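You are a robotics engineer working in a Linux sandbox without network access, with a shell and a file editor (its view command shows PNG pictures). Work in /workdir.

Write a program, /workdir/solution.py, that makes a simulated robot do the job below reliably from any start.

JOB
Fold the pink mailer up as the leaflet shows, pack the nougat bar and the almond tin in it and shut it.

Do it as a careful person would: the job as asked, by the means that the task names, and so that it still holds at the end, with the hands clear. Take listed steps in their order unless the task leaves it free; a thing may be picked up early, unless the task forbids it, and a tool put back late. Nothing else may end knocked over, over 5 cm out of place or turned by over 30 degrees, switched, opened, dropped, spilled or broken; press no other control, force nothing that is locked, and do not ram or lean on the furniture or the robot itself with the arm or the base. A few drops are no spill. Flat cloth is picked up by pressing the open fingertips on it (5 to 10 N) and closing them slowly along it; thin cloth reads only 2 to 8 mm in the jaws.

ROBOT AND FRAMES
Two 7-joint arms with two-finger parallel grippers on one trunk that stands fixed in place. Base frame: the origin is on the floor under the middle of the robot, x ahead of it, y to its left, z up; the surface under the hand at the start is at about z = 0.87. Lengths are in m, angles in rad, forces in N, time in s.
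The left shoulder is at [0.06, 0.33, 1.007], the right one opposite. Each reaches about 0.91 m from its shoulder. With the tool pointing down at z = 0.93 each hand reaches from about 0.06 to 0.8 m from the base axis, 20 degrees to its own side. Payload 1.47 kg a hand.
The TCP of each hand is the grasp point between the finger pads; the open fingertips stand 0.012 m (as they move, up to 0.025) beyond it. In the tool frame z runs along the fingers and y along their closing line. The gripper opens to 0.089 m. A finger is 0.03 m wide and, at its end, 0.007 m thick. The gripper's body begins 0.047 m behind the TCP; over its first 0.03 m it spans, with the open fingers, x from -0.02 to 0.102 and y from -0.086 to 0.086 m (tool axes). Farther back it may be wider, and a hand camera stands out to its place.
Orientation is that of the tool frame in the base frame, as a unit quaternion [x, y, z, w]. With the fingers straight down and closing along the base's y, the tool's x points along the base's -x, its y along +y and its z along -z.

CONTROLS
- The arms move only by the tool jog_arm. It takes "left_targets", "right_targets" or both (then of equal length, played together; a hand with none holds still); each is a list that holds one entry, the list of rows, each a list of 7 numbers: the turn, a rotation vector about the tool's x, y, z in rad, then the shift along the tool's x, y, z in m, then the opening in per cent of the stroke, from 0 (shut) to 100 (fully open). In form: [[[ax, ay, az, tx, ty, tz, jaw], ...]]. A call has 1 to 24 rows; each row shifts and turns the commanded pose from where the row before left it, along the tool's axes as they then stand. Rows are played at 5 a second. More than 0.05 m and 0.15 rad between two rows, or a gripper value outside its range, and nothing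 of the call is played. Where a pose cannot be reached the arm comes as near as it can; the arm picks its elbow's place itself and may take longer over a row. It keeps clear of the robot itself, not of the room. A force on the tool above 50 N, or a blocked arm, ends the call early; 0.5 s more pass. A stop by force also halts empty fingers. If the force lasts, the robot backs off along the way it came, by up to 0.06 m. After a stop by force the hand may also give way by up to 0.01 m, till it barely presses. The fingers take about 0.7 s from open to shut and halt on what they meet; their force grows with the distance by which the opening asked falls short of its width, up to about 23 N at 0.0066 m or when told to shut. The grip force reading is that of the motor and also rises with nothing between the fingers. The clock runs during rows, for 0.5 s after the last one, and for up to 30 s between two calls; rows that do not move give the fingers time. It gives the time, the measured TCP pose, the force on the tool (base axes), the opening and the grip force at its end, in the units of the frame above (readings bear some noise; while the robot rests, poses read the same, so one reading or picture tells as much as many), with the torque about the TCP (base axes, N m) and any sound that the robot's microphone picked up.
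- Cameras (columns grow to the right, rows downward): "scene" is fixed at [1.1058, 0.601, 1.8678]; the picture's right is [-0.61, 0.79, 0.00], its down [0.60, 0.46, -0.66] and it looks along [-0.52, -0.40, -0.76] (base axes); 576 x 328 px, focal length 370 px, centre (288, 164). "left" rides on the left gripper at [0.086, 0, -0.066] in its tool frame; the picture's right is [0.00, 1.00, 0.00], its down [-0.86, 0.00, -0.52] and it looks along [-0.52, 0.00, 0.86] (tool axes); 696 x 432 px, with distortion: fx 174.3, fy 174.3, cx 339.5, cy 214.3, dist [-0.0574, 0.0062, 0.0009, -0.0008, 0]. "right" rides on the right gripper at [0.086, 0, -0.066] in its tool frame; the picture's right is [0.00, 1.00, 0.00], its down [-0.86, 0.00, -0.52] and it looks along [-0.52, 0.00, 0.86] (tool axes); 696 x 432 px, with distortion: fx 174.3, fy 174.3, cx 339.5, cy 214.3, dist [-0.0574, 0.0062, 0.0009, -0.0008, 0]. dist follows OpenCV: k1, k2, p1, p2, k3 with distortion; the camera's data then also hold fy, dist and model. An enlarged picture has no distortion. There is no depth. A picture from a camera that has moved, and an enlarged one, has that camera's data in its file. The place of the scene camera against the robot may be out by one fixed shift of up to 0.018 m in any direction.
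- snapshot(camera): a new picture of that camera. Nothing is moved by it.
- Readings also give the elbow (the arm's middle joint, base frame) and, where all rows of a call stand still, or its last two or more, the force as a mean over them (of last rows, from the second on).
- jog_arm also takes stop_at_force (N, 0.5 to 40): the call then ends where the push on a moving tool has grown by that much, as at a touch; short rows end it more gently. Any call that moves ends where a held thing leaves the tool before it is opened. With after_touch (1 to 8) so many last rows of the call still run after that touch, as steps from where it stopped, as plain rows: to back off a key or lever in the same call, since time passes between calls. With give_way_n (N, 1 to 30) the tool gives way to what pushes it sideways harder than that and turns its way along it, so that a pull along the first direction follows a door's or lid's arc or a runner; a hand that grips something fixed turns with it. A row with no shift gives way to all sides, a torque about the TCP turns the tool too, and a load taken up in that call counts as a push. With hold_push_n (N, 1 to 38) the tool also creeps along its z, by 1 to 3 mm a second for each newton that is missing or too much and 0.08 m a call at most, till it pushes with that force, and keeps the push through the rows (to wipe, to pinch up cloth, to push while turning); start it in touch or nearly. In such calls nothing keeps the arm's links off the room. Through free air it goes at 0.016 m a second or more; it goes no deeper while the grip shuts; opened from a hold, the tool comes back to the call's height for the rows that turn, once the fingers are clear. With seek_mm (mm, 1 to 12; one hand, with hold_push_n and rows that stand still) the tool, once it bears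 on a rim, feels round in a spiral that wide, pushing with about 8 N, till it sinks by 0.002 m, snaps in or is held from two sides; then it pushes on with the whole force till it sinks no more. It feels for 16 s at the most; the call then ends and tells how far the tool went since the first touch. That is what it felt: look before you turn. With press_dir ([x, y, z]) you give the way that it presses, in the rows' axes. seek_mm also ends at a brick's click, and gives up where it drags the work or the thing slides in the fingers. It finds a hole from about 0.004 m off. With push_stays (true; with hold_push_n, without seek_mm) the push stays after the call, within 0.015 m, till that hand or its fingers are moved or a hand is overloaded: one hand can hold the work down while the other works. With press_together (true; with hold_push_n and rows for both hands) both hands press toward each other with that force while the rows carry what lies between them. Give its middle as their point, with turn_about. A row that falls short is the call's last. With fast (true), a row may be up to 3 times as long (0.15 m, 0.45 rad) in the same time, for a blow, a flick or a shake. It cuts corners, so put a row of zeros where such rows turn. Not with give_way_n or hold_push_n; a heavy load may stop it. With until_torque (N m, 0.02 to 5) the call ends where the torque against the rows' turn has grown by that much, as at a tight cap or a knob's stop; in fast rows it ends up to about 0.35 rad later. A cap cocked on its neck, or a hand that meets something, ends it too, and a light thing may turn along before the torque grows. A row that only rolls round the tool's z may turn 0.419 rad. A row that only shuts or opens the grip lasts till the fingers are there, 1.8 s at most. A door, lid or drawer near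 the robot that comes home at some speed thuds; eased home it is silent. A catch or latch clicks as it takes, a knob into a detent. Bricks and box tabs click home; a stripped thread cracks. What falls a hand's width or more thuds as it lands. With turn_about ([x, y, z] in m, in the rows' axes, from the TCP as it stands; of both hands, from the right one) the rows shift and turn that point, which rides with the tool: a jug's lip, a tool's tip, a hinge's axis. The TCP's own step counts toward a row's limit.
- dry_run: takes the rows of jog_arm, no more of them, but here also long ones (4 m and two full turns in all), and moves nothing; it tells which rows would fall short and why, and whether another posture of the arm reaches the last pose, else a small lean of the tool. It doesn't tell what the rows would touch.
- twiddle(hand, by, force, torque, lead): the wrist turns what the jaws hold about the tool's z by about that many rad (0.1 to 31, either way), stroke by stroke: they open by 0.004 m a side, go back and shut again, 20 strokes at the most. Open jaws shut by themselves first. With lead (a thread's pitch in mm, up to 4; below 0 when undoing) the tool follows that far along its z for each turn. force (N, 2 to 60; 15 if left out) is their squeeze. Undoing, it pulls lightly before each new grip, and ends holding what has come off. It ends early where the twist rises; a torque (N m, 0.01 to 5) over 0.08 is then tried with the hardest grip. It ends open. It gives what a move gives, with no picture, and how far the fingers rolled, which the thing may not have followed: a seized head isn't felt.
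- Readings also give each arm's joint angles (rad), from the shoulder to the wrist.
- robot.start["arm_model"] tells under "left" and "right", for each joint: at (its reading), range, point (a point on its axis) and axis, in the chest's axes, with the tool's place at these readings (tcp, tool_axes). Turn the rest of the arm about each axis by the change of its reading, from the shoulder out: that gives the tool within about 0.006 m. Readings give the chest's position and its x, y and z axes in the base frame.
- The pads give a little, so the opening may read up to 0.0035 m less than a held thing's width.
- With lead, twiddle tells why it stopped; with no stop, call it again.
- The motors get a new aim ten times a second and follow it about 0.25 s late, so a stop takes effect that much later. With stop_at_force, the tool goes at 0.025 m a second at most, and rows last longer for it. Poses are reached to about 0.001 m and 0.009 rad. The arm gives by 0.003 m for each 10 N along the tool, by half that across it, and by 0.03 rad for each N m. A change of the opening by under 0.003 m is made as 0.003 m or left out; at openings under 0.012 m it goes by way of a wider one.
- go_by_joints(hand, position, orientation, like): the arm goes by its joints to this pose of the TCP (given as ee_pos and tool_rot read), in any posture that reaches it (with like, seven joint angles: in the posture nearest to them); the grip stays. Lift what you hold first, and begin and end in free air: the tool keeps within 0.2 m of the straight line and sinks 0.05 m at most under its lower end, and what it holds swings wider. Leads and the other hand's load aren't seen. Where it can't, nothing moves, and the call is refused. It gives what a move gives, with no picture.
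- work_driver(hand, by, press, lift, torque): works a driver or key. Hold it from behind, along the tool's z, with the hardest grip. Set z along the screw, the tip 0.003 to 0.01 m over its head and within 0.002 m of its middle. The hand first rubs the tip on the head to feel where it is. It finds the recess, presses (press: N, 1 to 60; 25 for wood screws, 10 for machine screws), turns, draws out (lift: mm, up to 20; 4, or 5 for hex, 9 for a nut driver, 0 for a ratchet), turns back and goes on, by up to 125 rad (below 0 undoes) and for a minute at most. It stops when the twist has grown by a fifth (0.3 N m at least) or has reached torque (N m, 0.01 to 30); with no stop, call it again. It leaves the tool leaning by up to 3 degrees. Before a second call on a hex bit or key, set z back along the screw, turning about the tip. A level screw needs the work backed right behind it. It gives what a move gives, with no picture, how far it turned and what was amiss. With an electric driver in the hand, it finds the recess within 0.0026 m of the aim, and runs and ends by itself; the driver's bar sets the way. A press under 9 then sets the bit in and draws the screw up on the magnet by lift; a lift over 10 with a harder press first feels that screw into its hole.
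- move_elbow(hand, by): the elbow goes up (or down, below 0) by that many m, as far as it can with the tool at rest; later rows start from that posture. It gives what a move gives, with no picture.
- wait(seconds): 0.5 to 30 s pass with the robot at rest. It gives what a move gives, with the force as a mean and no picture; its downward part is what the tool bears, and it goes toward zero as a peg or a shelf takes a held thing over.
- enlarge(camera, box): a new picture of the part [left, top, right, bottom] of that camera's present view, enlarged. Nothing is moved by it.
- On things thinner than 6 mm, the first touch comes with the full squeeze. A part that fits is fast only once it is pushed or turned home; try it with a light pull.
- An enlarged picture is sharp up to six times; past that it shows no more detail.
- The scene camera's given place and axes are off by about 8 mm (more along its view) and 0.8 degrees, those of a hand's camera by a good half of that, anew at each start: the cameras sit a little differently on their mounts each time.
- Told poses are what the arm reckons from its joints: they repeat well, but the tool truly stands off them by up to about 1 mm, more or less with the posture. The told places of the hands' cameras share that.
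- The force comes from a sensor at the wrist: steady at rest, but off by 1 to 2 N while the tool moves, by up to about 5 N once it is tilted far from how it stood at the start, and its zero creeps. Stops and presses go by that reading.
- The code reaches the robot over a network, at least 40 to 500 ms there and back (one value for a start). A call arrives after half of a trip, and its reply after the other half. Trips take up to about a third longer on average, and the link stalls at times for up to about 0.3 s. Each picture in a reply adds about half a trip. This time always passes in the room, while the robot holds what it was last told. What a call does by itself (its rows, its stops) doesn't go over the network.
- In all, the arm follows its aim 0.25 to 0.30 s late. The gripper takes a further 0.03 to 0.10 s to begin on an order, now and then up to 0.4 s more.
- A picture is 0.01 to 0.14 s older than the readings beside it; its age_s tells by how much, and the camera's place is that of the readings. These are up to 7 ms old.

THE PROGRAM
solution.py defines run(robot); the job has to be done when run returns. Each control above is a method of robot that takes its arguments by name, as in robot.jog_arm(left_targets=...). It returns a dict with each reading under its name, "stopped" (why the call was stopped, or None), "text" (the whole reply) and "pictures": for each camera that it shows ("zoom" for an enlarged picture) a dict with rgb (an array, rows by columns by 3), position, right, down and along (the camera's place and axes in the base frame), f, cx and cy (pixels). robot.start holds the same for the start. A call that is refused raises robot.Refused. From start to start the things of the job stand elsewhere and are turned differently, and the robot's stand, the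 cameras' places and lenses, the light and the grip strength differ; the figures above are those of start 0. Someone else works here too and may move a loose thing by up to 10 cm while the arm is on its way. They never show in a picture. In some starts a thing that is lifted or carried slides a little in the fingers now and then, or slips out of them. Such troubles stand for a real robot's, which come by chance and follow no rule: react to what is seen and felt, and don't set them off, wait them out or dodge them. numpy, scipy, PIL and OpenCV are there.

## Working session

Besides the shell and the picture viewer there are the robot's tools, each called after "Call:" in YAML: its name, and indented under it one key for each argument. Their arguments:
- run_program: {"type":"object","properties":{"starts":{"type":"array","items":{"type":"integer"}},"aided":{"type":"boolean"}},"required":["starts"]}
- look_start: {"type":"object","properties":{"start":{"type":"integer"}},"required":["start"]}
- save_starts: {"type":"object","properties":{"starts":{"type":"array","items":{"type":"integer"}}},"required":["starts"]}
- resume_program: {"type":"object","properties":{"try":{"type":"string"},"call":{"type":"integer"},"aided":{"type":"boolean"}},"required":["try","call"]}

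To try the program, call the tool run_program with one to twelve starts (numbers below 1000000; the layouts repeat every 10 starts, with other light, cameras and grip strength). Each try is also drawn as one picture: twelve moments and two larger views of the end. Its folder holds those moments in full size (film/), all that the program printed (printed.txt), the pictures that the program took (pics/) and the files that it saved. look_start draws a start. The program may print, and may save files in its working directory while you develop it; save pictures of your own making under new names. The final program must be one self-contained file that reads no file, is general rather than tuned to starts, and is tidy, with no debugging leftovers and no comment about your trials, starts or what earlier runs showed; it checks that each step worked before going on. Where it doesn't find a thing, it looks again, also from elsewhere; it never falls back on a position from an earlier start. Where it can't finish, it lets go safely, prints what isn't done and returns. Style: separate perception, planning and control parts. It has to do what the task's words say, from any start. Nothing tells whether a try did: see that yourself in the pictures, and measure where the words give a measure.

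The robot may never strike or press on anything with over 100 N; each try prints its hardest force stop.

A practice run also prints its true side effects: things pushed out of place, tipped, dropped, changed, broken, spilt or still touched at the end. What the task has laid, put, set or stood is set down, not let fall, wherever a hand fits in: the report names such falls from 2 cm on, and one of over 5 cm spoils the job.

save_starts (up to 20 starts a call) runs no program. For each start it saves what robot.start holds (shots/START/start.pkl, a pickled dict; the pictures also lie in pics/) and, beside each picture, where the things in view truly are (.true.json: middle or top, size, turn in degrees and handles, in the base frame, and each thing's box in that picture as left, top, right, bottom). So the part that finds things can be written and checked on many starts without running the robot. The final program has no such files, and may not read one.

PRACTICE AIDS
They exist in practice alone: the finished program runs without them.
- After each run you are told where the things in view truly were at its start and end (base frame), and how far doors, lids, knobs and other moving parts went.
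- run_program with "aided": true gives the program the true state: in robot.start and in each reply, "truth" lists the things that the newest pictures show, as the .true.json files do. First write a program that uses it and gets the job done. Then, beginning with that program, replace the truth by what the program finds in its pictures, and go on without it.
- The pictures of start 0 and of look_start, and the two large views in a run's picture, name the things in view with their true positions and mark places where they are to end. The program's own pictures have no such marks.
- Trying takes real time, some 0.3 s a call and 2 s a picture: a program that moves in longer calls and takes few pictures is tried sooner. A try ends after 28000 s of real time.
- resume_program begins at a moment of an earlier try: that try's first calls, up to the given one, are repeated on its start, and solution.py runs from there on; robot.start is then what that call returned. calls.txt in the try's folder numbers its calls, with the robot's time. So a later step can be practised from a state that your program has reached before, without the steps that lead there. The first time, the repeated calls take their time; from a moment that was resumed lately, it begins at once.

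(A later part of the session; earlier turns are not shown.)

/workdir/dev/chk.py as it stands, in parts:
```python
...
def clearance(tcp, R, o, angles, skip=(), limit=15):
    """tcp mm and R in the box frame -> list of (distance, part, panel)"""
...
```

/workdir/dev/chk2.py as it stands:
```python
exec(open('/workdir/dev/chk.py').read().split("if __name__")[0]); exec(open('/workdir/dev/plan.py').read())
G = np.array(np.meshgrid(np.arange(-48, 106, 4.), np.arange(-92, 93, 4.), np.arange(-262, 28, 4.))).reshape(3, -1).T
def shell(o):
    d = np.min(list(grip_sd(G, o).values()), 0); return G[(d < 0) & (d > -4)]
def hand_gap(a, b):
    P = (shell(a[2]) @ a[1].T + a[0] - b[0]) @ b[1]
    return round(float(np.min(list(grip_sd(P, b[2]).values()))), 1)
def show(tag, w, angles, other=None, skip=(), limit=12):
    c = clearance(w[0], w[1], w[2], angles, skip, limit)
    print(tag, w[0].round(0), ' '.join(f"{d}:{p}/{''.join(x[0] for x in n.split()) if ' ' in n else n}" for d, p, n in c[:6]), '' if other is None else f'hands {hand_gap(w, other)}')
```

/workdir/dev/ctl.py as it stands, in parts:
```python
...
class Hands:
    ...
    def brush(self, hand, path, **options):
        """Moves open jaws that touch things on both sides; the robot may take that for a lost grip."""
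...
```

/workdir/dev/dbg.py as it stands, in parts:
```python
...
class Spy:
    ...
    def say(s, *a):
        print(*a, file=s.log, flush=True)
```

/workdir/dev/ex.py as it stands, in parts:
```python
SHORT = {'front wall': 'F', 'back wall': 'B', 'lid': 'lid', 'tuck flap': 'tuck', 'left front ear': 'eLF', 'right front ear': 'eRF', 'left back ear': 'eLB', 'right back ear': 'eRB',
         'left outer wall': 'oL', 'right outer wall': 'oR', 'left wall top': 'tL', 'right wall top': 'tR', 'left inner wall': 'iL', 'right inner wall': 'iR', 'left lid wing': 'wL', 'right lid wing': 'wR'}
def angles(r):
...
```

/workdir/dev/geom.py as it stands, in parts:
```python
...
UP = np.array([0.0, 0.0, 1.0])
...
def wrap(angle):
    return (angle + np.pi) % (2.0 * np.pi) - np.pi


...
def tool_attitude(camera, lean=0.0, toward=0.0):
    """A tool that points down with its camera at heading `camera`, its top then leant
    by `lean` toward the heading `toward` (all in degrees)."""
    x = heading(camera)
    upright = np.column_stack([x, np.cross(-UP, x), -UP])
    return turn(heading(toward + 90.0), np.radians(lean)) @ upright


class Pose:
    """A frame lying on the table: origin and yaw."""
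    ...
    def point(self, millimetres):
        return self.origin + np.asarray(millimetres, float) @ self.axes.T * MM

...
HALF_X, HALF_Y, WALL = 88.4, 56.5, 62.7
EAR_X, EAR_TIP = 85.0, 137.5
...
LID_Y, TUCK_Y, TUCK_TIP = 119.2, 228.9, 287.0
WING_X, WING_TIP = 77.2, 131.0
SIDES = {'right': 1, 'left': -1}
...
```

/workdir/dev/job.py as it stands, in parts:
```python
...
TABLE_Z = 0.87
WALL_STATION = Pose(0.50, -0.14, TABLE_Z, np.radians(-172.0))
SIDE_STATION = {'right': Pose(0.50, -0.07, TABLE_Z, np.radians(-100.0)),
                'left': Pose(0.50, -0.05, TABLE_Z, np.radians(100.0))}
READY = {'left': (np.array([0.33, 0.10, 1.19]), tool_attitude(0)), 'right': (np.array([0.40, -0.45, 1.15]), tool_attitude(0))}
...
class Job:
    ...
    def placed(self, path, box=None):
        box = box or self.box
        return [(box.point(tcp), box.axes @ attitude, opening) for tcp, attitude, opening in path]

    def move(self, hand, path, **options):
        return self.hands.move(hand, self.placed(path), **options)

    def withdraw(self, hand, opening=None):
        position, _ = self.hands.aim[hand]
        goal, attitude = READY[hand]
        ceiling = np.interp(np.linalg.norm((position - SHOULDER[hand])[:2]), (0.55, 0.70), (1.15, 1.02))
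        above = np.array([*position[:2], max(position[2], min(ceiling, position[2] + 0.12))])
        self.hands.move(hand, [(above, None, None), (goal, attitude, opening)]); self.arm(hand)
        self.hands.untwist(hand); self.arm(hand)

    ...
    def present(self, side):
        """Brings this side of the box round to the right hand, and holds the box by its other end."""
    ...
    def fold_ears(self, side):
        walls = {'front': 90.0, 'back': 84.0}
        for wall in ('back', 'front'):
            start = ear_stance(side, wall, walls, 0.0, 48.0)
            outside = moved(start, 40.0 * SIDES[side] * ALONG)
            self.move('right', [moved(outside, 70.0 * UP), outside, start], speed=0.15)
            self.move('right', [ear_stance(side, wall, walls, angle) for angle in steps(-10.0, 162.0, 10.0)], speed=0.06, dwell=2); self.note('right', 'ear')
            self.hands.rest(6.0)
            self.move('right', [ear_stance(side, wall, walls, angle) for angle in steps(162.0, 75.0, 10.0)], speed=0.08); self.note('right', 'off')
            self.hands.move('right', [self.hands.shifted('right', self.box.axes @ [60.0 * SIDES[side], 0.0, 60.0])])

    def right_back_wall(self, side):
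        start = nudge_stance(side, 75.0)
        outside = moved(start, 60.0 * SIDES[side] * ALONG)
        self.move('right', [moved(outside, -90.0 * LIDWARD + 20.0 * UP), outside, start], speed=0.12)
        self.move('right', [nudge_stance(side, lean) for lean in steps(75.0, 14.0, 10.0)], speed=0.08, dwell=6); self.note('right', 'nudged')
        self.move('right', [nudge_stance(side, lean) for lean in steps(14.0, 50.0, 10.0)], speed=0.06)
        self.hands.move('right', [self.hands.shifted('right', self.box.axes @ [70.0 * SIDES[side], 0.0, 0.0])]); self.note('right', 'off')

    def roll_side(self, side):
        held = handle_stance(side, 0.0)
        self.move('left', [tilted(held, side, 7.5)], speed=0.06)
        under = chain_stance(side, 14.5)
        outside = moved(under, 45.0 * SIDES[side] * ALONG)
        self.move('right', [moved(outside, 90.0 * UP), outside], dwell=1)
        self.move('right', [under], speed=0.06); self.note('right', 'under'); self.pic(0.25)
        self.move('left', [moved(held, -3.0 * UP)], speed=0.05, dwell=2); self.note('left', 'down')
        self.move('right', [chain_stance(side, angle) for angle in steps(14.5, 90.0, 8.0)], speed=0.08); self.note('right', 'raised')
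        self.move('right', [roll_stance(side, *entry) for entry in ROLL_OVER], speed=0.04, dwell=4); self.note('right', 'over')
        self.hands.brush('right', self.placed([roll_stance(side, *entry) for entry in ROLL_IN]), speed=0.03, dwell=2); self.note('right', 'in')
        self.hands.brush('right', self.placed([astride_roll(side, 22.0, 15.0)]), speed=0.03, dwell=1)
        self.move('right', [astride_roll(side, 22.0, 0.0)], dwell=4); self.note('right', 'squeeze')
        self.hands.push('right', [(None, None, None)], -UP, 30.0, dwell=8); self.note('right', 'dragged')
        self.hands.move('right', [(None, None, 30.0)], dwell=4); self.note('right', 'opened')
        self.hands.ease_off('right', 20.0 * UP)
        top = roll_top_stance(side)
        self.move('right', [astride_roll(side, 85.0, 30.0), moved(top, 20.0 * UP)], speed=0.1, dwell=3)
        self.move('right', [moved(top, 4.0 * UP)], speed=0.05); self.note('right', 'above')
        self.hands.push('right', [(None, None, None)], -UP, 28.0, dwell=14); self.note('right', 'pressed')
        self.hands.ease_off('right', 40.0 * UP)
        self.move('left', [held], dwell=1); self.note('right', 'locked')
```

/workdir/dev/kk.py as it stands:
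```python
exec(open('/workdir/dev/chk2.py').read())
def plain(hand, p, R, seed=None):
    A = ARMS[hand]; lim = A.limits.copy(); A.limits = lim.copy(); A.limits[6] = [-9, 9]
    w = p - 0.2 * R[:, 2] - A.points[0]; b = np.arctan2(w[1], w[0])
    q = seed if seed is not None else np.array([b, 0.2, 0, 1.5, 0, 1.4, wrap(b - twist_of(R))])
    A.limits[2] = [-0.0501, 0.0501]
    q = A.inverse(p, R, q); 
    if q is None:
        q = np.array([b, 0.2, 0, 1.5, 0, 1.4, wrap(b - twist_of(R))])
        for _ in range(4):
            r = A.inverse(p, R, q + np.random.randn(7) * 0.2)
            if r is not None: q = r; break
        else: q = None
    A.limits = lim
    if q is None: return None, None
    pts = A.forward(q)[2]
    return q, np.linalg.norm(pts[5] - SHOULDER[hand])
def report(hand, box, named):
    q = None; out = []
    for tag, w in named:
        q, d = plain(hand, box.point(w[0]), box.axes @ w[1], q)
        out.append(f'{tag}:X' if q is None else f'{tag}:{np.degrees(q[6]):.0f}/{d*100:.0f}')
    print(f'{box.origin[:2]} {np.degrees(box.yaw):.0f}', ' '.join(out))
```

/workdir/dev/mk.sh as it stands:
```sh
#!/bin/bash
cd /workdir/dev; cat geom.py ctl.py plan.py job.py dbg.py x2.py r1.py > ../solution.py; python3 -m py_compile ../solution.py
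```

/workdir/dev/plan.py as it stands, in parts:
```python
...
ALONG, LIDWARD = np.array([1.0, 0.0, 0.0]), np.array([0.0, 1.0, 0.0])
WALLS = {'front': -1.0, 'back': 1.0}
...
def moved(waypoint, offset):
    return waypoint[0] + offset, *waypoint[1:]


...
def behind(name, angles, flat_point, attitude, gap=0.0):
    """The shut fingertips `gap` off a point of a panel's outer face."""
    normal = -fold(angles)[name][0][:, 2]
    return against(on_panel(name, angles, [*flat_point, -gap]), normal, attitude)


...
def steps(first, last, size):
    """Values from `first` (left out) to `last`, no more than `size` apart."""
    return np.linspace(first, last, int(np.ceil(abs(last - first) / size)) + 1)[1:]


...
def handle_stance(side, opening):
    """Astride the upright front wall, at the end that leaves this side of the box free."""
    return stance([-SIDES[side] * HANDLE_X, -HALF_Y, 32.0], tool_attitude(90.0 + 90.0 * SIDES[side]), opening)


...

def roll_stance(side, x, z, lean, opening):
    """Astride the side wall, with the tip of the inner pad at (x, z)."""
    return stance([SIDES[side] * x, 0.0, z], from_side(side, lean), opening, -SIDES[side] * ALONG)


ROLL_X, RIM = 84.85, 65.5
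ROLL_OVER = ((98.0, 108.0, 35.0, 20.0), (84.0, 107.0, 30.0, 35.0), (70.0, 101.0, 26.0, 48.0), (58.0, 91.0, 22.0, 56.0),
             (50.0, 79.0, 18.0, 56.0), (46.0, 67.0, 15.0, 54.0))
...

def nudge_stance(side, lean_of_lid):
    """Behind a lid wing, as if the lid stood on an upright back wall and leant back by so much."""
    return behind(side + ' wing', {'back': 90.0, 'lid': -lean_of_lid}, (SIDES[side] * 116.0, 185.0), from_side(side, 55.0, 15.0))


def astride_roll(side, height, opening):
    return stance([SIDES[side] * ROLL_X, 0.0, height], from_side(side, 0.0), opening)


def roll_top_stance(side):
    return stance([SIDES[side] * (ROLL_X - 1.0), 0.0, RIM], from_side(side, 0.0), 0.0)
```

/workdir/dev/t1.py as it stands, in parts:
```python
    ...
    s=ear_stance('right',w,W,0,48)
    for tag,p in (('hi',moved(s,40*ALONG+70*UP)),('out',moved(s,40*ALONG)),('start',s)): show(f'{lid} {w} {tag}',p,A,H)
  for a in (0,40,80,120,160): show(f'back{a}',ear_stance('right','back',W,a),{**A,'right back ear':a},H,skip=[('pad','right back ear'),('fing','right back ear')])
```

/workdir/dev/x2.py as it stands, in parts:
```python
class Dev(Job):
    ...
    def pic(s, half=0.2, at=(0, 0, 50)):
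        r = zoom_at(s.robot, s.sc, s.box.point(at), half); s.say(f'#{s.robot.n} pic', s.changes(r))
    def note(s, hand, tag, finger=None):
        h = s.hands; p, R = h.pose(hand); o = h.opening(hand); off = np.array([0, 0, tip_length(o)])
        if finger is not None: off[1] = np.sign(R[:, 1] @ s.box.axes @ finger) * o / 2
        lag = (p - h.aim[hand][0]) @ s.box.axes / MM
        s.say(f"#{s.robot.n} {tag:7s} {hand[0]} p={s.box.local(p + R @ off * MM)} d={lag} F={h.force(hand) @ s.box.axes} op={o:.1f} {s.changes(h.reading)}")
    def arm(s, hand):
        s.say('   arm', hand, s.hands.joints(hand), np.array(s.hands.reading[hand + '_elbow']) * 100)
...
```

```bash
cd /workdir/dev; cat > t2.py <<'E'
exec(open('/workdir/dev/kk.py').read())
def from_side(side, lean, azimuth=0.0, twist=0.0):
    toward = azimuth if side == 'right' else 180.0 - azimuth
    return tool_attitude(toward - (90.0 + twist) * SIDES[side], lean, toward)
W={'front':90,'back':84}
H=handle_stance('right',2.7)
box=Pose(.52,-.06,.87,np.radians(-112))
def ear(wall,angle,lean,az,tw,gap=0):
    name=f'right {wall} ear'
    return behind(name,{**W,name:angle},(EAR_X+39,WALLS[wall]*(HALF_Y+30)),from_side('right',lean,az,tw),gap)
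import itertools
for wall in ('back','front'):
  for angle,gap in ((0,48),(-20,0),(20,0),(60,0),(100,0),(130,0),(162,0)):
    res=[]
    for lean,az,tw in itertools.product((20,30,40,50,60),(-15,0,15),(0,20,40,60,80)):
        if wall=='front' and lean>40: continue
        if angle>90 and lean>40: continue
        if wall=='back' and angle<30 and lean<40: continue
        w=ear(wall,angle,lean,az,tw,gap)
        q,d=plain('right',box.point(w[0]),box.axes@w[1])
        if q is None or abs(wrap(q[6]))>np.radians(168) or wrap(q[6])>0 or d<0.27: continue
        m=20
        for lid in (-27,-40):
            A={**W,'lid':lid,'right back ear':90 if wall=='front' else (-38 if gap else angle),'right front ear':-12 if wall=='back' or gap else angle}
            c=clearance(*w,A,[] if gap else [('pad',f'right {wall} ear'),('fing',f'right {wall} ear')],20)
            if c and c[0][0]<m: m,who=c[0][0],c[0][1:]
        res.append((m,lean,az,tw,round(np.degrees(wrap(q[6]))),round(d*100),who if m<20 else ''))
    res.sort(key=lambda r:-r[0]); print(wall,angle,gap)
    for r in res[:5]: print('    ',r)
E
timeout 550 python3 t2.py
```

```text
back 0 48
     (14.2, 40, 15, 40, -165, 46, ('body', 'right wing'))
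     (12.1, 40, 0, 40, -158, 42, ('body', 'right wing'))
     (11.7, 50, 15, 60, -154, 46, ('pad', 'table'))
     (10.8, 50, 0, 60, -151, 41, ('cam', 'right wing'))
     (10.6, 40, -15, 40, -150, 39, ('body', 'right wing'))
back -20 0
     (14.3, 50, 0, 80, -131, 38, ('cam', 'right wing'))
     (13.7, 60, -15, 80, -144, 34, ('pad', 'table'))
     (13.7, 60, 0, 80, -143, 38, ('pad', 'table'))
     (13.7, 60, 15, 80, -143, 43, ('pad', 'table'))
     (13.6, 60, 0, 60, -163, 38, ('pad', 'table'))
back 20 0
     (17.4, 40, -15, 80, -109, 33, ('pad', 'right outer'))
     (16.7, 50, 0, 60, -152, 36, ('pad', 'right outer'))
     (15.8, 60, 15, 60, -165, 40, ('pad', 'right outer'))
     (15.6, 50, -15, 60, -149, 32, ('pad', 'right outer'))
     (15.6, 50, 15, 80, -136, 40, ('pad', 'right outer'))
back 60 0
     (20, 20, -15, 0, -145, 35, '')
     (20, 20, 0, 0, -163, 37, '')
     (20, 30, -15, 0, -163, 33, '')
     (20, 40, -15, 20, -166, 31, '')
     (20, 40, -15, 40, -146, 31, '')
back 100 0
     (20, 20, -15, 20, -120, 36, '')
     (20, 30, -15, 0, -157, 33, '')
     (20, 30, -15, 20, -138, 33, '')
     (20, 30, -15, 40, -118, 33, '')
     (20, 30, 0, 20, -155, 36, '')
back 130 0
     (20, 30, -15, 0, -155, 34, '')
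     (18.2, 30, -15, 20, -135, 34, ('pad', 'back'))
     (17.7, 40, -15, 20, -161, 33, ('pad', 'back'))
     (17.4, 20, -15, 0, -137, 37, ('link', 'right back ear'))
     (17.3, 30, -15, 40, -115, 34, ('body', 'right wing'))
back 162 0
     (11.9, 20, 15, 20, -152, 42, ('pad', 'back'))
     (11.8, 20, 0, 0, -155, 40, ('pad', 'back'))
     (11.0, 20, -15, 0, -136, 39, ('pad', 'back'))
     (10.9, 30, -15, 0, -154, 36, ('pad', 'back'))
     (10.6, 20, 0, 20, -135, 40, ('pad', 'back'))
front 0 48
     (20, 20, 15, 0, -164, 27, '')
     (20, 20, 15, 20, -144, 28, '')
     (20, 20, 15, 40, -124, 27, '')
     (20, 20, 15, 60, -104, 28, '')
     (20, 20, 15, 80, -84, 28, '')
front -20 0
     (16.2, 20, 0, 80, -70, 28, ('link', 'right front ear'))
     (16.1, 20, 0, 60, -90, 28, ('link', 'right front ear'))
     (15.5, 20, 0, 40, -110, 28, ('link', 'right front ear'))
     (15.0, 20, 0, 0, -150, 28, ('link', 'right front ear'))
     (15.0, 40, 15, 40, -160, 28, ('link', 'right front ear'))
front 20 0
     (20, 20, -15, 0, -135, 28, '')
     (20, 20, -15, 20, -115, 28, '')
     (20, 20, -15, 40, -95, 28, '')
     (20, 20, -15, 80, -55, 28, '')
     (20, 20, 0, 0, -155, 30, '')
front 60 0
     (20, 20, -15, 0, -138, 31, '')
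     (20, 20, -15, 60, -78, 30, '')
     (20, 20, -15, 80, -58, 30, '')
     (20, 20, 0, 0, -158, 32, '')
     (20, 20, 0, 20, -138, 32, '')
front 100 0
     (14.5, 40, -15, 40, -141, 28, ('fing', 'right back ear'))
     (14.2, 40, -15, 60, -121, 28, ('fing', 'right back ear'))
     (13.7, 30, -15, 40, -115, 30, ('fing', 'right back ear'))
     (13.1, 40, -15, 80, -101, 28, ('fing', 'right back ear'))
     (13.0, 30, -15, 60, -95, 30, ('fing', 'right back ear'))
front 130 0
     (10.8, 40, -15, 80, -100, 30, ('fing', 'right back ear'))
     (10.2, 30, -15, 80, -72, 31, ('fing', 'right back ear'))
     (9.8, 20, -15, 80, -54, 34, ('fing', 'right back ear'))
     (8.3, 40, -15, 60, -120, 30, ('fing', 'right back ear'))
     (7.9, 30, -15, 60, -92, 31, ('fing', 'right back ear'))
front 162 0
     (11.9, 40, 15, 60, -139, 36, ('pad', 'front'))
     (11.7, 20, 15, 80, -88, 38, ('fing', 'front'))
     (11.7, 30, 15, 60, -123, 37, ('link', 'right front ear'))
     (11.6, 20, 0, 0, -151, 36, ('link', 'right front ear'))
     (11.5, 20, 15, 60, -108, 38, ('link', 'right front ear'))
```

```bash
cd /workdir/dev; python3 - <<'E'
s=open('plan.py').read()
a=s.index("def from_side"); b=s.index("def roll_stance")
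s=s[:a]+'''def from_side(side, lean, azimuth=0.0, twist=0.0):
    """A tool that comes from this side of the box, its camera to the front; `azimuth` swings its
    top toward the lid, and `twist` its camera toward the box."""
    toward = azimuth if side == 'right' else 180.0 - azimuth
    return tool_attitude(-90.0 - twist * SIDES[side], lean, toward)


def ear_stance(side, wall, walls, angle, gap=0.0):
    """The shut fingertips behind an ear. The back ear is first reached under the lid's wing."""
    name = f'{side} {wall} ear'
    part = np.interp(angle, (20.0, 100.0), (0.0, 1.0))
    first, last = ((24.0, 12.0, 0.0),) * 2 if wall == 'front' else ((43.0, 5.0, 40.0), (24.0, -12.0, 5.0))
    point = SIDES[side] * (EAR_X + 39.0), WALLS[wall] * (HALF_Y + 30.0)
    return behind(name, {**walls, name: angle}, point, from_side(side, *np.average([first, last], 0, [1.0 - part, part])), gap)


def chain_stance(side, angle):
    """The shut fingertips under the whole side piece, which is raised by `angle`."""
    name = side + ' outer'
    attitude = from_side(side, np.interp(angle, (30.0, 90.0), (45.0, 33.0)), 0.0, np.interp(angle, (30.0, 90.0), (45.0, 5.0)))
    return behind(name, {name: angle}, (SIDES[side] * (HALF_X + 112.0), -15.0), attitude)


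'''+s[b:]
a=s.index("ROLL_OVER ="); b=s.index("def nudge_stance")
s=s[:a]+'''ROLL_OVER = ((98.0, 114.0, 32.0, 20.0), (82.0, 116.0, 29.0, 38.0), (65.0, 111.0, 26.0, 54.0), (50.0, 100.0, 22.0, 64.0),
             (39.0, 85.0, 18.0, 64.0), (34.0, 68.0, 15.0, 61.0))
ROLL_IN = ((37.0, 51.0, 12.0, 56.0), (46.5, 37.5, 8.0, 45.0), (58.5, 30.0, 4.0, 32.0), (69.0, 28.5, 0.0, 21.5), (76.0, 32.0, 0.0, 14.0))


'''+s[b:]
s=s.replace("from_side(side, 55.0, 15.0))","from_side(side, 43.0, 5.0, 40.0))")
open('plan.py','w').write(s)
E
cat > t2.py <<'E'
exec(open('/workdir/dev/kk.py').read())
W={'front':90,'back':84}
def seq(side):
    s=SIDES[side]
    return [('top',roll_top_stance(side)),('r3',roll_stance(side,*ROLL_OVER[3])),('r0',roll_stance(side,*ROLL_OVER[0])),('c90',chain_stance(side,90)),('c45',chain_stance(side,45)),('c14',moved(chain_stance(side,17),45*s*ALONG)),
      ('f0',moved(ear_stance(side,'front',W,0,25),40*s*ALONG)),('f80',ear_stance(side,'front',W,80)),('f160',ear_stance(side,'front',W,160)),
      ('b160',ear_stance(side,'back',W,160)),('b80',ear_stance(side,'back',W,80)),('b0',moved(ear_stance(side,'back',W,0,48),40*s*ALONG)),('n',moved(nudge_stance(side,75),60*s*ALONG))]
for x,y,a in ((.52,-.06,-112),(.53,-.05,-115)):
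    report('right',Pose(x,y,.87,np.radians(a)),seq('right'))
report('right',Pose(.5,-.05,.87,np.radians(100)),seq('left'))
H=handle_stance('right',2.7); side='right'
for lid in (-27,-40):
  A={**W,'lid':lid,'right back ear':-38,'right front ear':-15}
  for w in WALLS:
    s=ear_stance('right',w,W,0,48)
    for tag,p in (('hi',moved(s,40*ALONG+70*UP)),('out',moved(s,40*ALONG)),('start',s)): show(f'{lid} {w} {tag}',p,A,H)
  for a in (0,40,80,120,160): show(f'back{a}',ear_stance('right','back',W,a),{**A,'right back ear':a},H,skip=[('pad','right back ear'),('fing','right back ear')])
A={**W,'lid':-33,'right back ear':90,'right front ear':90}
for a in (0,40,80,120,160): show(f'front{a}',ear_stance('right','front',W,a),{**A,'right front ear':a},H,skip=[('pad','right front ear'),('fing','right front ear')])
for a in (17,40,65,90): show(f'chain{a}',chain_stance('right',a),{**A,'right outer':a},H)
for a in (75,50,30): show(f'nudge{a}',nudge_stance('right',a),{**A,'back':90,'lid':-min(a,35)},H)
for e,(t,i) in zip(ROLL_OVER+ROLL_IN,((0,0),(15,0),(30,0),(45,5),(60,10),(72,18),(80,30),(85,45),(85,63),(85,77),(80,92))): show('roll',roll_stance('right',*e),{**A,'back':88,'right outer':90,'right top':t,'right inner':i},H)
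E
python3 t2.py
```

```text
[ 0.52 -0.06] -112 top:-134/44 r3:-155/38 r0:-169/36 c90:-163/35 c45:-161/29 c14:-170/27 f0:-163/26 f80:-165/35 f160:-159/37 b160:-154/38 b80:-161/34 b0:-162/42 n:-158/43
[ 0.53 -0.05] -115 top:-130/45 r3:-150/39 r0:-164/35 c90:-158/35 c45:-157/28 c14:-166/25 f0:-157/26 f80:-160/35 f160:-155/38 b160:-148/38 b80:-156/34 b0:-160/41 n:-156/42
[ 0.5  -0.05] 100 top:13/46 r3:-7/46 r0:-18/46 c90:-22/48 c45:-68/48 c14:-87/50 f0:-20/51 f80:-17/43 f160:-12/44 b160:-13/43 b80:-32/43 b0:-86/33 n:-82/35
-27 front hi [ 174. -120.  124.]  hands 153.6
-27 front out [ 174. -120.   54.]  hands 156.0
-27 front start [ 134. -120.   54.]  hands 118.7
-27 back hi [181. 127. 112.]  hands 201.1
-27 back out [181. 127.  42.]  hands 201.6
-27 back start [141. 127.  42.]  hands 164.8
back0 [141.  79.  47.] -0.2:body/rw hands 148.9
back40 [141.  48.  52.] 7.2:link/rw 10.1:body/rw hands 138.1
back80 [116.  22.  56.]  hands 112.1
back120 [87. 17. 58.]  hands 77.0
back160 [64. 28. 57.]  hands 65.1
-40 front hi [ 174. -120.  124.]  hands 153.6
-40 front out [ 174. -120.   54.]  hands 156.0
-40 front start [ 134. -120.   54.]  hands 118.7
-40 back hi [181. 127. 112.]  hands 201.1
-40 back out [181. 127.  42.]  hands 201.6
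-40 back start [141. 127.  42.]  hands 164.8
back0 [141.  79.  47.] 3.5:link/rw 6.6:body/rw hands 148.9
back40 [141.  48.  52.]  hands 138.1
back80 [116.  22.  56.]  hands 112.1
back120 [87. 17. 58.]  hands 77.0
back160 [64. 28. 57.]  hands 65.1
front0 [134. -72.  54.]  hands 111.6
front40 [136. -43.  54.]  hands 113.8
front80 [113. -18.  54.]  hands 95.0
front120 [ 88. -14.  54.] 4.9:pad/rbe hands 73.2
front160 [ 64. -24.  54.]  hands 49.9
chain17 [218. -15.  34.] -5.0:fing/ri -4.6:pad/ri 5.9:pad/table 11.4:fing/table hands 213.2
chain40 [202. -15.  78.] -1.0:fing/ri -0.9:pad/ri hands 199.5
chain65 [164. -15. 116.] 0.1:fing/ri 1.8:pad/ri hands 155.6
chain90 [111. -15. 134.] 0.2:fing/ri 1.3:pad/ri hands 100.9
nudge75 [133. 126.  83.]  hands 156.4
nudge50 [133. 118. 112.] 3.3:pad/rw 8.2:link/rw 11.7:fing/rw hands 153.4
nudge30 [133. 106. 130.] -4.5:pad/rw -0.3:fing/rw hands 150.6
roll [120.  -0. 130.] 1.1:fing/ri 2.9:pad/ri hands 107.1
roll [110.   0. 128.] 1.5:pad/ri 1.7:fing/ri hands 90.9
roll [ 99.   0. 119.] -1.3:pad/ri 0.9:fing/ri hands 72.4
roll [ 87.   0. 107.] -1.0:pad/ri 4.2:fing/ri hands 52.8
roll [76.  0. 94.] -0.0:pad/ri 7.6:fing/ri 10.2:pad/ro 10.2:pad/rt hands 35.6
roll [69.  0. 80.] 0.3:pad/ri 3.2:pad/ro 6.1:pad/rt 6.6:pad/rbe 6.6:pad/rfe 9.6:fing/ri hands 27.9
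roll [69.  0. 67.] 0.8:pad/ri 2.2:pad/ro 5.4:pad/rbe 5.4:pad/rfe 7.1:pad/rt 9.6:fing/ro hands 30.4
roll [72.  0. 58.] 0.3:pad/ri 1.3:pad/ro 4.7:pad/rbe 4.7:pad/rfe 5.9:pad/rt 8.4:fing/ro hands 34.7
roll [76.  0. 54.] -0.3:pad/ri 0.7:pad/ro 3.2:pad/rt 4.1:pad/rbe 4.1:pad/rfe 7.3:fing/ro hands 38.6
roll [80.  0. 54.] -0.5:pad/ri 0.7:pad/ro 0.7:pad/rt 4.1:pad/rbe 4.1:pad/rfe 6.7:fing/ro hands 39.9
roll [83.  0. 57.] -0.5:pad/ri 0.2:pad/ro 0.2:pad/rt 3.6:pad/rbe 3.6:pad/rfe 6.2:fing/ro hands 43.1
```

```bash
cd /workdir/dev; python3 - <<'E'
s=open('plan.py').read()
s=s.replace("((43.0, 5.0, 40.0), (24.0, -12.0, 5.0))","((50.0, 5.0, 50.0), (24.0, -12.0, 5.0))")
s=s.replace("part = np.interp(angle, (20.0, 100.0), (0.0, 1.0))","part = np.interp(angle, (25.0, 105.0), (0.0, 1.0))")
s=s.replace("from_side(side, 43.0, 5.0, 40.0))","from_side(side, 50.0, 5.0, 50.0))")
s=s.replace("(HALF_X + 112.0), -15.0), attitude)","(HALF_X + np.interp(angle, (20.0, 60.0), (118.0, 112.0))), -15.0), attitude)")
open('plan.py','w').write(s)
s=open('job.py').read()
s=s.replace("{'right': Pose(0.50, -0.07, TABLE_Z, np.radians(-100.0)),","{'right': Pose(0.53, -0.05, TABLE_Z, np.radians(-115.0)),")
s=s.replace("'left': Pose(0.50, -0.05, TABLE_Z, np.radians(100.0))}","'left': Pose(0.50, -0.05, TABLE_Z, np.radians(100.0))}")
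s=s.replace("start = ear_stance(side, wall, walls, 0.0, 48.0)","start = ear_stance(side, wall, walls, 0.0, 48.0 if wall == 'back' else 28.0)")
s=s.replace("under = chain_stance(side, 14.5)","under = chain_stance(side, 16.0)").replace("steps(14.5, 90.0, 8.0)","steps(16.0, 90.0, 8.0)")
s=s.replace("""        self.hands.brush('right', self.placed([astride_roll(side, 22.0, 15.0)]), speed=0.03, dwell=1)
        self.move('right', [astride_roll(side, 22.0, 0.0)], dwell=4); self.note('right', 'squeeze')
""","""        self.move('right', [astride_roll(side, 36.0, 0.0)], speed=0.01, dwell=4); self.note('right', 'squeeze')
""")
s=s.replace("""        self.hands.brush('right', self.placed([roll_stance(side, *entry) for entry in ROLL_IN]), speed=0.03, dwell=2); self.note('right', 'in')
""","""        for entry in ROLL_IN:
            self.hands.brush('right', self.placed([roll_stance(side, *entry)]), speed=0.03, dwell=1); self.note('right', 'in')
""")
open('job.py','w').write(s)
E
cat > r1.py <<'E'
START_NO = 5
def run(robot):
    e = Dev(robot); h = e.hands; h.jaw.update(left=0); e.box = Pose(0.50, -0.10, TABLE_Z, np.radians(-100.0)); e.handle = 'right'
    h.aim['left'] = e.placed([handle_stance('right', 0.0)])[0][:2]
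    try:
        e.withdraw('right', 0.0); e.present('right'); e.fold_ears('right'); e.arm('right')
        e.withdraw('right'); e.present('left')
        e.fold_ears('left'); e.right_back_wall('left'); e.roll_side('left'); e.pic()
        e.withdraw('right'); e.present('right'); e.roll_side('right'); e.arm('right'); e.withdraw('right'); e.pic()
    except Trouble as t: e.say('TROUBLE', t); e.arm('left'); e.arm('right'); e.pic(0.4)
E
./mk.sh
```

```text
(no output)
```

Call:
resume_program:
  try: "020_start5"
  call: 85
  aided: true

```text
start 5: the program ran to its end; ended at 442 s after 97 calls; force stops 0; side effects: gift mailer front is still touched; picture: runs/030_start5/film.png
truly, at the start (base frame, m): pink mailer middle [0.554, 0.05, 0.871], turned 154.0 degrees; nougat bar middle [0.573, -0.273, 0.879], turned -9.0 degrees; pink mailer inside top [0.552, 0.047, 0.873], turned 154.0 degrees; almond tin middle [0.632, 0.357, 0.88], turned 90.0 degrees; mailer leaflet middle [0.422, 0.569, 1.003], turned 81.0 degrees; pink mailer right lid wing middle [0.387, -0.063, 0.871], turned to 0.0 degrees (shut 90.0, open 0.0); pink mailer lid middle [0.478, -0.107, 0.871], turned to 0.0 degrees (shut 90.0, open 0.0); pink mailer tuck flap middle [0.442, -0.181, 0.871], turned to 0.0 degrees (shut 90.0, open 0.0); pink mailer right back ear middle [0.417, 0.02, 0.871], turned to 0.0 degrees (shut 90.0, open 0.0); pink mailer back wall middle [0.515, -0.029, 0.871], turned to -0.0 degrees (shut 90.0, open 0.0); pink mailer left lid wing middle [0.568, -0.151, 0.871], turned to 0.0 degrees (shut 90.0, open 0.0); pink mailer right outer wall middle [0.446, 0.103, 0.871], turned to 0.0 degrees (shut 90.0, open 0.0); pink mailer right wall top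 middle [0.415, 0.118, 0.871], turned to -0.0 degrees (shut 90.0, open 0.0); pink mailer right inner wall middle [0.384, 0.133, 0.871], turned to -0.0 degrees (shut 90.0, open 0.0); pink mailer left back ear middle [0.615, -0.076, 0.871], turned to 0.0 degrees (shut 90.0, open 0.0); pink mailer right front ear middle [0.493, 0.176, 0.871], turned to 0.0 degrees (shut 90.0, open 0.0)
truly, at the end (base frame, m): pink mailer middle [0.532, -0.05, 0.872], turned -115.0 degrees; nougat bar middle [0.64, -0.539, 0.879], turned -20.0 degrees; pink mailer inside top [0.536, -0.052, 0.873], turned -115.0 degrees; almond tin middle [0.632, 0.357, 0.88], turned 90.0 degrees; pink mailer left front ear middle [0.539, 0.041, 0.902], turned to 89.5 degrees (shut 90.0, open 0.0); pink mailer front wall middle [0.481, -0.026, 0.903], turned to 89.8 degrees (shut 90.0, open 0.0); pink mailer left wall top middle [0.568, 0.028, 0.934], turned to 92.9 degrees (shut 90.0, open 0.0); pink mailer left inner wall middle [0.566, 0.024, 0.903], turned to 86.4 degrees (shut 90.0, open 0.0); pink mailer left outer wall middle [0.569, 0.03, 0.903], turned to 89.6 degrees (shut 90.0, open 0.0); pink mailer left back ear middle [0.597, 0.014, 0.902], turned to 89.5 degrees (shut 90.0, open 0.0); pink mailer back wall middle [0.584, -0.074, 0.904], turned to 89.3 degrees (shut 90.0, open 0.0); pink mailer right front ear middle [0.468, -0.114, 0.903], turned to 89.5 degrees (shut 90.0, open 0.0); pink mailer right inner wall middle [0.498, -0.124, 0.904], turned to 86.4 degrees (shut 90.0, open 0.0); pink mailer right wall top middle [0.497, -0.127, 0.935], turned to 93.0 degrees (shut 90.0, open 0.0); pink mailer right outer wall middle [0.495, -0.13, 0.904], turned to 89.6 degrees (shut 90.0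, open 0.0); pink mailer left lid wing middle [0.654, 0.005, 0.981], turned to 1.3 degrees (shut 90.0, open 0.0)
truly, parts that move: pink mailer right lid wing turns from 90 (shut) to 0 (open) degrees: 0 at the start, 0 to 0.3 on the way, 0.3 at the end; pink mailer lid turns from 90 (shut) to 0 (open) degrees: 0 at the start, -34.6 to 0 on the way, -32.9 at the end; pink mailer tuck flap turns from 90 (shut) to 0 (open) degrees: 0 at the start, 0 to 16.7 on the way, 16.7 at the end; pink mailer right back ear turns from 90 (shut) to 0 (open) degrees: 0 at the start, -35.9 to 151.3 on the way, 89.5 at the end; pink mailer back wall turns from 90 (shut) to 0 (open) degrees: -0 at the start, -0 to 96.7 on the way, 89.3 at the end; pink mailer left lid wing turns from 90 (shut) to 0 (open) degrees: 0 at the start, 0 to 3.5 on the way, 1.3 at the end; pink mailer right outer wall turns from 90 (shut) to 0 (open) degrees: 0 at the start, -3.4 to 90.5 on the way, 89.6 at the end; pink mailer right wall top turns from 90 (shut) to 0 (open) degrees: -0 at the start, -0 to 98.5 on the way, 93 at the end
```

```bash
cd /workdir; d=$(ls -d runs/*|tail -1); echo $d; cat $d/log.txt | cut -c1-200 | sed 's/box=.*//' | head -80
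```

```text
runs/030_start5
   arm right [-0.  -0.4 -0.3  1.9 -0.1  1.6 -0.2] [  0.  -34.3 129.8]
   arm right [-0.  -0.4 -0.3  1.9 -0.1  1.6 -0.2] [  0.  -34.3 129.8]
#2 carried l p=[-52.1 -55.5  31.8] d=[-0.1  0.9  0. ] F=[ 0.9 -1.   3.9] op=2.8 back=85 front=90 LBE=-36 LFE=-12 lid=-33 RBE=-36 RFE=-12 
#6 ear     r p=[52.3 30.  36. ] d=[-1.  -0.8  1.7] F=[ 0.7 -0.9  0.2] op=0.0 back=80 RBE=151 RT=1 
#8 off     r p=[107.8  25.1  37.1] d=[-1.3 -1.   2.3] F=[0.  0.1 0.2] op=0.0 LBE=-34 RBE=89 
#11 ear     r p=[ 52.7 -27.8  33.5] d=[-0.7 -0.8  2.1] F=[ 0.6  0.5 -0.2] op=0.0 RFE=162
#13 off     r p=[107.1 -22.7  33.3] d=[-0.1 -0.7  1.9] F=[-0.1 -0.  -0.1] op=0.0 RFE=95
   arm right [ 0.5 -0.4 -0.3  2.5  0.3  0.9 -2.7] [  0.7 -37.7 129.6]
   arm right [-0.2 -0.4 -0.1  1.9 -0.   1.6 -0.3] [  0.3 -32.6 129.9]
   arm right [-0.2 -0.4 -0.1  1.9 -0.   1.6 -0.3] [  0.3 -32.6 129.9]
#18 carried l p=[-51.8 -56.8  31.8] d=[ 0.2 -0.4  0. ] F=[0.1 0.8 0.7] op=2.8 back=79 LBE=-28 lid=-34 
#20 left it l p=[-51.9 -56.9 131.1] d=[ 0.2 -0.6 -0.9] F=[ 0.1  0.3 -0.2] op=24.0 front=87 tuck=17 
#22 look back=79 front=87 LFE=-12 lid=-34 RBE=89 RFE=95 RT=1 tuck=17 
#25 handle  l p=[ 51.1 -57.5  31.2] d=[-0.9 -1.  -0.6] F=[0.4 0.6 0.2] op=2.8 front=90 
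#28 ear     r p=[-52.6  31.1  36.5] d=[0.7 0.4 2.2] F=[-0.4 -0.2  0.5] op=0.0 back=73 LBE=152 
#30 off     r p=[-108.2   25.8   37. ] d=[1.1 0.  2.3] F=[0.4 0.4 0.2] op=0.0 back=69 LBE=87 
#33 ear     r p=[-52.  -26.1  33.6] d=[1.4 1.1 2.2] F=[-0.2  0.9  0.3] op=0.0 back=70 LFE=156 
#35 off     r p=[-107.3  -21.7   33.6] d=[-0.   0.6  2.2] F=[0.3 0.4 0.5] op=0.0 LFE=92 
#38 nudged  r p=[-115.7   90.3  124.9] d=[0.3 0.8 1.2] F=[-0.   0.7 -0.1] op=0.0 back=92 front=92 LW=4 lid=-27 
#40 off     r p=[-186.2  118.1   95.1] d=[-0.2  0.7  1.4] F=[0.3 0.5 0.3] op=0.0 back=89 front=90 LW=1 lid=-31 
#43 under   r p=[-205.5  -14.4   17.8] d=[1.4 0.7 1.7] F=[0.2 0.7 0.2] op=0.0 back=87 front=83 RI=1 RO=4 
#44 pic 
#45 down    l p=[ 50.8 -57.9  30.7] d=[-1.1 -1.3  1.9] F=[1.  1.2 4.7] op=2.8 back=86 front=90 LI=6 LO=13 LT=7 RO=1 
#46 raised  r p=[-96.6 -14.4 115.8] d=[0.5 0.7 2.4] F=[-0.7  0.8  0.1] op=0.0 LBE=89 LO=83 
#47 over    r p=[-62.3   0.6  62.9] d=[1.1 0.7 2.7] F=[-0.7  0.8  1.6] op=61.6 LBE=90 LI=12 LO=90 LT=74 lid=-32 
#48 in      r p=[-63.6   0.3  48.2] d=[0.6 0.4 2.7] F=[ 0.1 -0.   1.5] op=57.6 LBE=89 LI=11 LO=88 LT=94
#49 in      r p=[-66.8   0.   38.2] d=[1.8 0.2 3.7] F=[0.4 1.5 2.9] op=45.2 LBE=90 LI=23 LO=90 LT=99
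#51 in      r p=[-74.4  -0.3  29.3] d=[ 0.  -0.3  0.4] F=[1.3 1.  2.4] op=32.4 LFE=91 LI=47 
#52 in      r p=[-78.6  -0.4  28.6] d=[ 1.2 -0.4  0.1] F=[2.5 0.8 2. ] op=22.4 LFE=90 LI=61 
#53 in      r p=[-81.4   0.   31.2] d=[ 1.5  0.  -0.8] F=[ 3.8 -0.3 -0.3] op=20.0 LBE=89 LI=72 LO=89 LT=92 
#54 squeeze r p=[-84.1  -0.2  33.5] d=[ 0.6 -0.2 -1.8] F=[ 3.4  0.1 -1. ] op=15.6 LI=93 LT=77 
#55 dragged r p=[-81.9  -4.1  24. ] d=[0. 0. 0.] F=[ 2.   6.  20.1] op=16.0 LI=95 LT=76 
  !! #56 jog_arm heard: click, click
#56 opened  r p=[-82.3  -3.3  24.6] d=[-0.6  0.7  0.3] F=[-0.2  0.7  0.5] op=29.6 back=88 LBE=90 LI=99 LO=90 LT=80 
#59 above   r p=[-84.1   0.   69.4] d=[-0.3  0.1 -0.1] F=[0.1 0.6 0.5] op=0.0 
#60 pressed r p=[-82.6  -1.7  65.2] d=[0. 0. 0.] F=[-0.9  8.8 23.9] op=0.0 LI=86 LT=94
#62 locked  r p=[-83.2  -0.1  87.1] d=[ 0.   0.  -0.1] F=[-0.1  0.4  0.4] op=0.0 LT=93 
#63 pic 
   arm right [ 0.3 -0.4 -0.5  1.9 -0.2  1.7 -0.2] [ -0.5 -37.4 129.4]
   arm right [-0.3 -0.4 -0.   1.9 -0.   1.6 -0.3] [  0.9 -31.4 130. ]
#67 carried l p=[ 51.2 -55.6  34.2] d=[-0.9  0.9  2.4] F=[-0.1 -0.5 -1. ] op=2.8 
#69 left it l p=[ 50.9 -56.  134.6] d=[-1.1  0.4  2.6] F=[-0.2 -0.5 -0.8] op=24.0 lid=-33 
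#71 look back=88 front=90 LBE=90 LFE=90 LI=86 LO=90 LT=93 LW=1 lid=-33 RBE=89 RFE=95 tuck=17 
#74 handle  l p=[-52.7 -56.   35.3] d=[-0.8  0.4  3.5] F=[-0.6 -0.5  1.4] op=2.8 
#77 under   r p=[207.2 -13.9  16.3] d=[0.3 1.1 0.2] F=[ 0.5 -0.3  0.1] op=0.0 
#78 pic 
#79 down    l p=[-53.  -54.8  35.3] d=[-1.   1.6  6.5] F=[-1.  -1.8  4.6] op=2.8 RI=6 RO=12 RT=7 
#80 raised  r p=[ 97.  -13.6 113.7] d=[-0.3  1.4  0.3] F=[ 1.2 -0.4  0.6] op=0.0 RO=83
#81 over    r p=[63.1  1.3 60.8] d=[-0.3  1.2  0.7] F=[ 0.8 -0.2  1.8] op=60.8 RBE=90 RI=12 RO=90 RT=76 
#82 in      r p=[64.4  1.4 45.7] d=[0.1 1.2 0.7] F=[ 0.3 -0.1  1.8] op=55.2 RBE=89 RI=11 RO=88 RT=97
#83 in      r p=[68.6  1.7 36.4] d=[-0.1  1.6  2. ] F=[ 0.1 -0.2  3.2] op=45.2 RBE=90 RI=28 RO=90 RT=98
#84 in      r p=[74.2  1.2 29.9] d=[-0.2  1.1  1. ] F=[-1.  -0.8  2.7] op=32.4 RFE=93 RI=47 
#85 in      r p=[79.8  0.7 28.9] d=[0.1 0.6 0.4] F=[-1.8 -0.5  0.3] op=22.0 RBE=89 RFE=91 RI=62 RO=89 
#86 in      r p=[82.3  1.1 31.7] d=[-0.5  1.1 -0.3] F=[-3.2 -0.6 -1.3] op=19.6 RFE=90 RI=72 RT=91 
#87 squeeze r p=[85.6  1.2 34.7] d=[ 0.7  1.2 -0.8] F=[ 0.6  0.3 -2.2] op=9.2 RBE=90 RI=110 RO=90 RT=70 
  !! #88 jog_arm heard: click, click
#88 dragged r p=[83.8  2.9 28.7] d=[0. 0. 0.] F=[ 8.8 -6.1 21.8] op=9.6 back=89 RI=100 RT=80 
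#89 opened  r p=[83.7  3.1 28.7] d=[-0.2  0.1 -0.1] F=[ 0.4 -0.3  0.5] op=29.6 RI=99 RT=81 
#92 above   r p=[84.1 -0.2 69.1] d=[ 0.2  0.  -0.4] F=[ 0.4 -0.1  0.4] op=0.0 
#93 pressed r p=[81.5  0.7 65.4] d=[0. 0. 0.] F=[ 6.2 -6.9 24.1] op=0.0 RI=86 RT=94 
#95 locked  r p=[83.8  0.6 87.7] d=[-0.1 -0.  -0.1] F=[ 0.4 -0.1  0.4] op=0.0 RT=93 
   arm right [ 0.6  0.  -0.2  2.   0.   1.1 -2.3] [ 11.5 -30.3 129.8]
   arm right [ 0.1 -0.4 -0.3  1.9 -0.1  1.6 -0.2] [ -0.1 -35.1 129.8]
   arm right [ 0.1 -0.4 -0.3  1.9 -0.1  1.6 -0.2] [ -0.1 -35.1 129.8]
#97 pic 
```

```bash
cd /workdir/dev
cat > t2.py <<'E'
exec(open('/workdir/dev/kk.py').read())
TRAY={'front':90,'back':89,'tuck':17}
for s in SIDES: TRAY.update({s+' outer':90,s+' top':90,s+' inner':90,s+' front ear':90,s+' back ear':90})
H=handle_stance('right',2.7)
box=Pose(.53,-.05,.87,np.radians(-115))
def wing(angle,lid,lean,az,tw,gap=0):
    return behind('right wing',{**TRAY,'lid':lid,'right wing':angle},(WING_X+41,LID_Y+60),from_side('right',lean,az,tw),gap)
import itertools
for angle,lid,gap in ((0,-33,25),(0,-25,0),(40,-25,0),(80,-30,0),(120,-38,0),(158,-43,0)):
    res=[]
    for lean,az,tw in itertools.product((15,25,35,45,55),(-60,-30,-10,10,30),(0,20,40,60)):
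        w=wing(angle,lid,lean,az,tw,gap)
        q,d=plain('right',box.point(w[0]),box.axes@w[1])
        if q is None or abs(wrap(q[6]))>np.radians(168) or wrap(q[6])>0 or d<0.27: continue
        m=20
        for dl in (-5,5):
            A={**TRAY,'lid':lid+dl,'right wing':angle}
            c=clearance(*w,A,[] if gap else [('pad','right wing'),('fing','right wing')],20)
            if c and c[0][0]<m: m,who=c[0][0],c[0][1:]
        res.append((m,lean,az,tw,round(np.degrees(wrap(q[6]))),round(d*100),who if m<20 else ''))
    res.sort(key=lambda r:-r[0]); print(angle,gap)
    for r in res[:7]: print('    ',r)
E
timeout 550 python3 t2.py
```

```text
0 25
     (19.3, 55, 30, 20, -163, 52, ('pad', 'right wing'))
     (18.7, 55, 30, 40, -143, 52, ('pad', 'right wing'))
     (18.2, 55, 30, 60, -123, 52, ('pad', 'right wing'))
     (15.6, 45, 30, 20, -157, 51, ('pad', 'right wing'))
     (15.1, 45, 30, 60, -117, 51, ('pad', 'right wing'))
     (15.0, 45, 30, 40, -137, 51, ('pad', 'right wing'))
     (14.6, 55, 10, 40, -158, 44, ('pad', 'right wing'))
0 0
     (17.0, 55, 30, 40, -142, 50, ('link', 'right wing'))
     (15.4, 55, 30, 20, -162, 50, ('link', 'right wing'))
     (15.3, 55, 30, 60, -122, 50, ('link', 'right wing'))
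     (14.7, 55, 10, 60, -136, 42, ('link', 'right wing'))
     (14.2, 45, 30, 20, -156, 50, ('link', 'right wing'))
     (14.2, 45, 30, 40, -136, 50, ('link', 'right wing'))
     (13.7, 55, 10, 40, -156, 43, ('link', 'right wing'))
40 0
     (20, 45, 10, 60, -124, 41, '')
     (20, 45, 30, 60, -115, 48, '')
     (20, 55, -10, 40, -167, 34, '')
     (20, 55, -10, 60, -147, 35, '')
     (20, 55, 10, 40, -155, 40, '')
     (20, 55, 10, 60, -135, 40, '')
     (20, 55, 30, 20, -162, 48, '')
80 0
     (20, 25, -10, 40, -115, 41, '')
     (20, 25, -10, 60, -95, 41, '')
     (20, 25, 10, 20, -138, 45, '')
     (20, 25, 10, 40, -118, 45, '')
     (20, 25, 10, 60, -98, 45, '')
     (20, 35, -30, 0, -156, 35, '')
     (20, 35, -30, 20, -136, 35, '')
120 0
     (20, 15, -60, 0, -129, 46, '')
     (20, 15, -60, 40, -89, 46, '')
     (20, 15, -60, 60, -69, 46, '')
     (20, 15, -30, 0, -138, 46, '')
     (20, 15, -30, 20, -118, 46, '')
     (20, 15, -30, 40, -98, 46, '')
     (20, 15, -30, 60, -78, 46, '')
158 0
     (8.7, 15, -60, 0, -129, 48, ('pad', 'lid'))
     (8.0, 15, 30, 0, -145, 53, ('pad', 'lid'))
     (7.8, 15, -30, 0, -137, 48, ('pad', 'lid'))
     (7.8, 15, 10, 0, -144, 51, ('pad', 'lid'))
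     (7.7, 25, -60, 0, -123, 44, ('pad', 'lid'))
     (7.7, 25, 30, 20, -133, 52, ('pad', 'lid'))
     (7.6, 15, -10, 0, -142, 49, ('pad', 'lid'))
```

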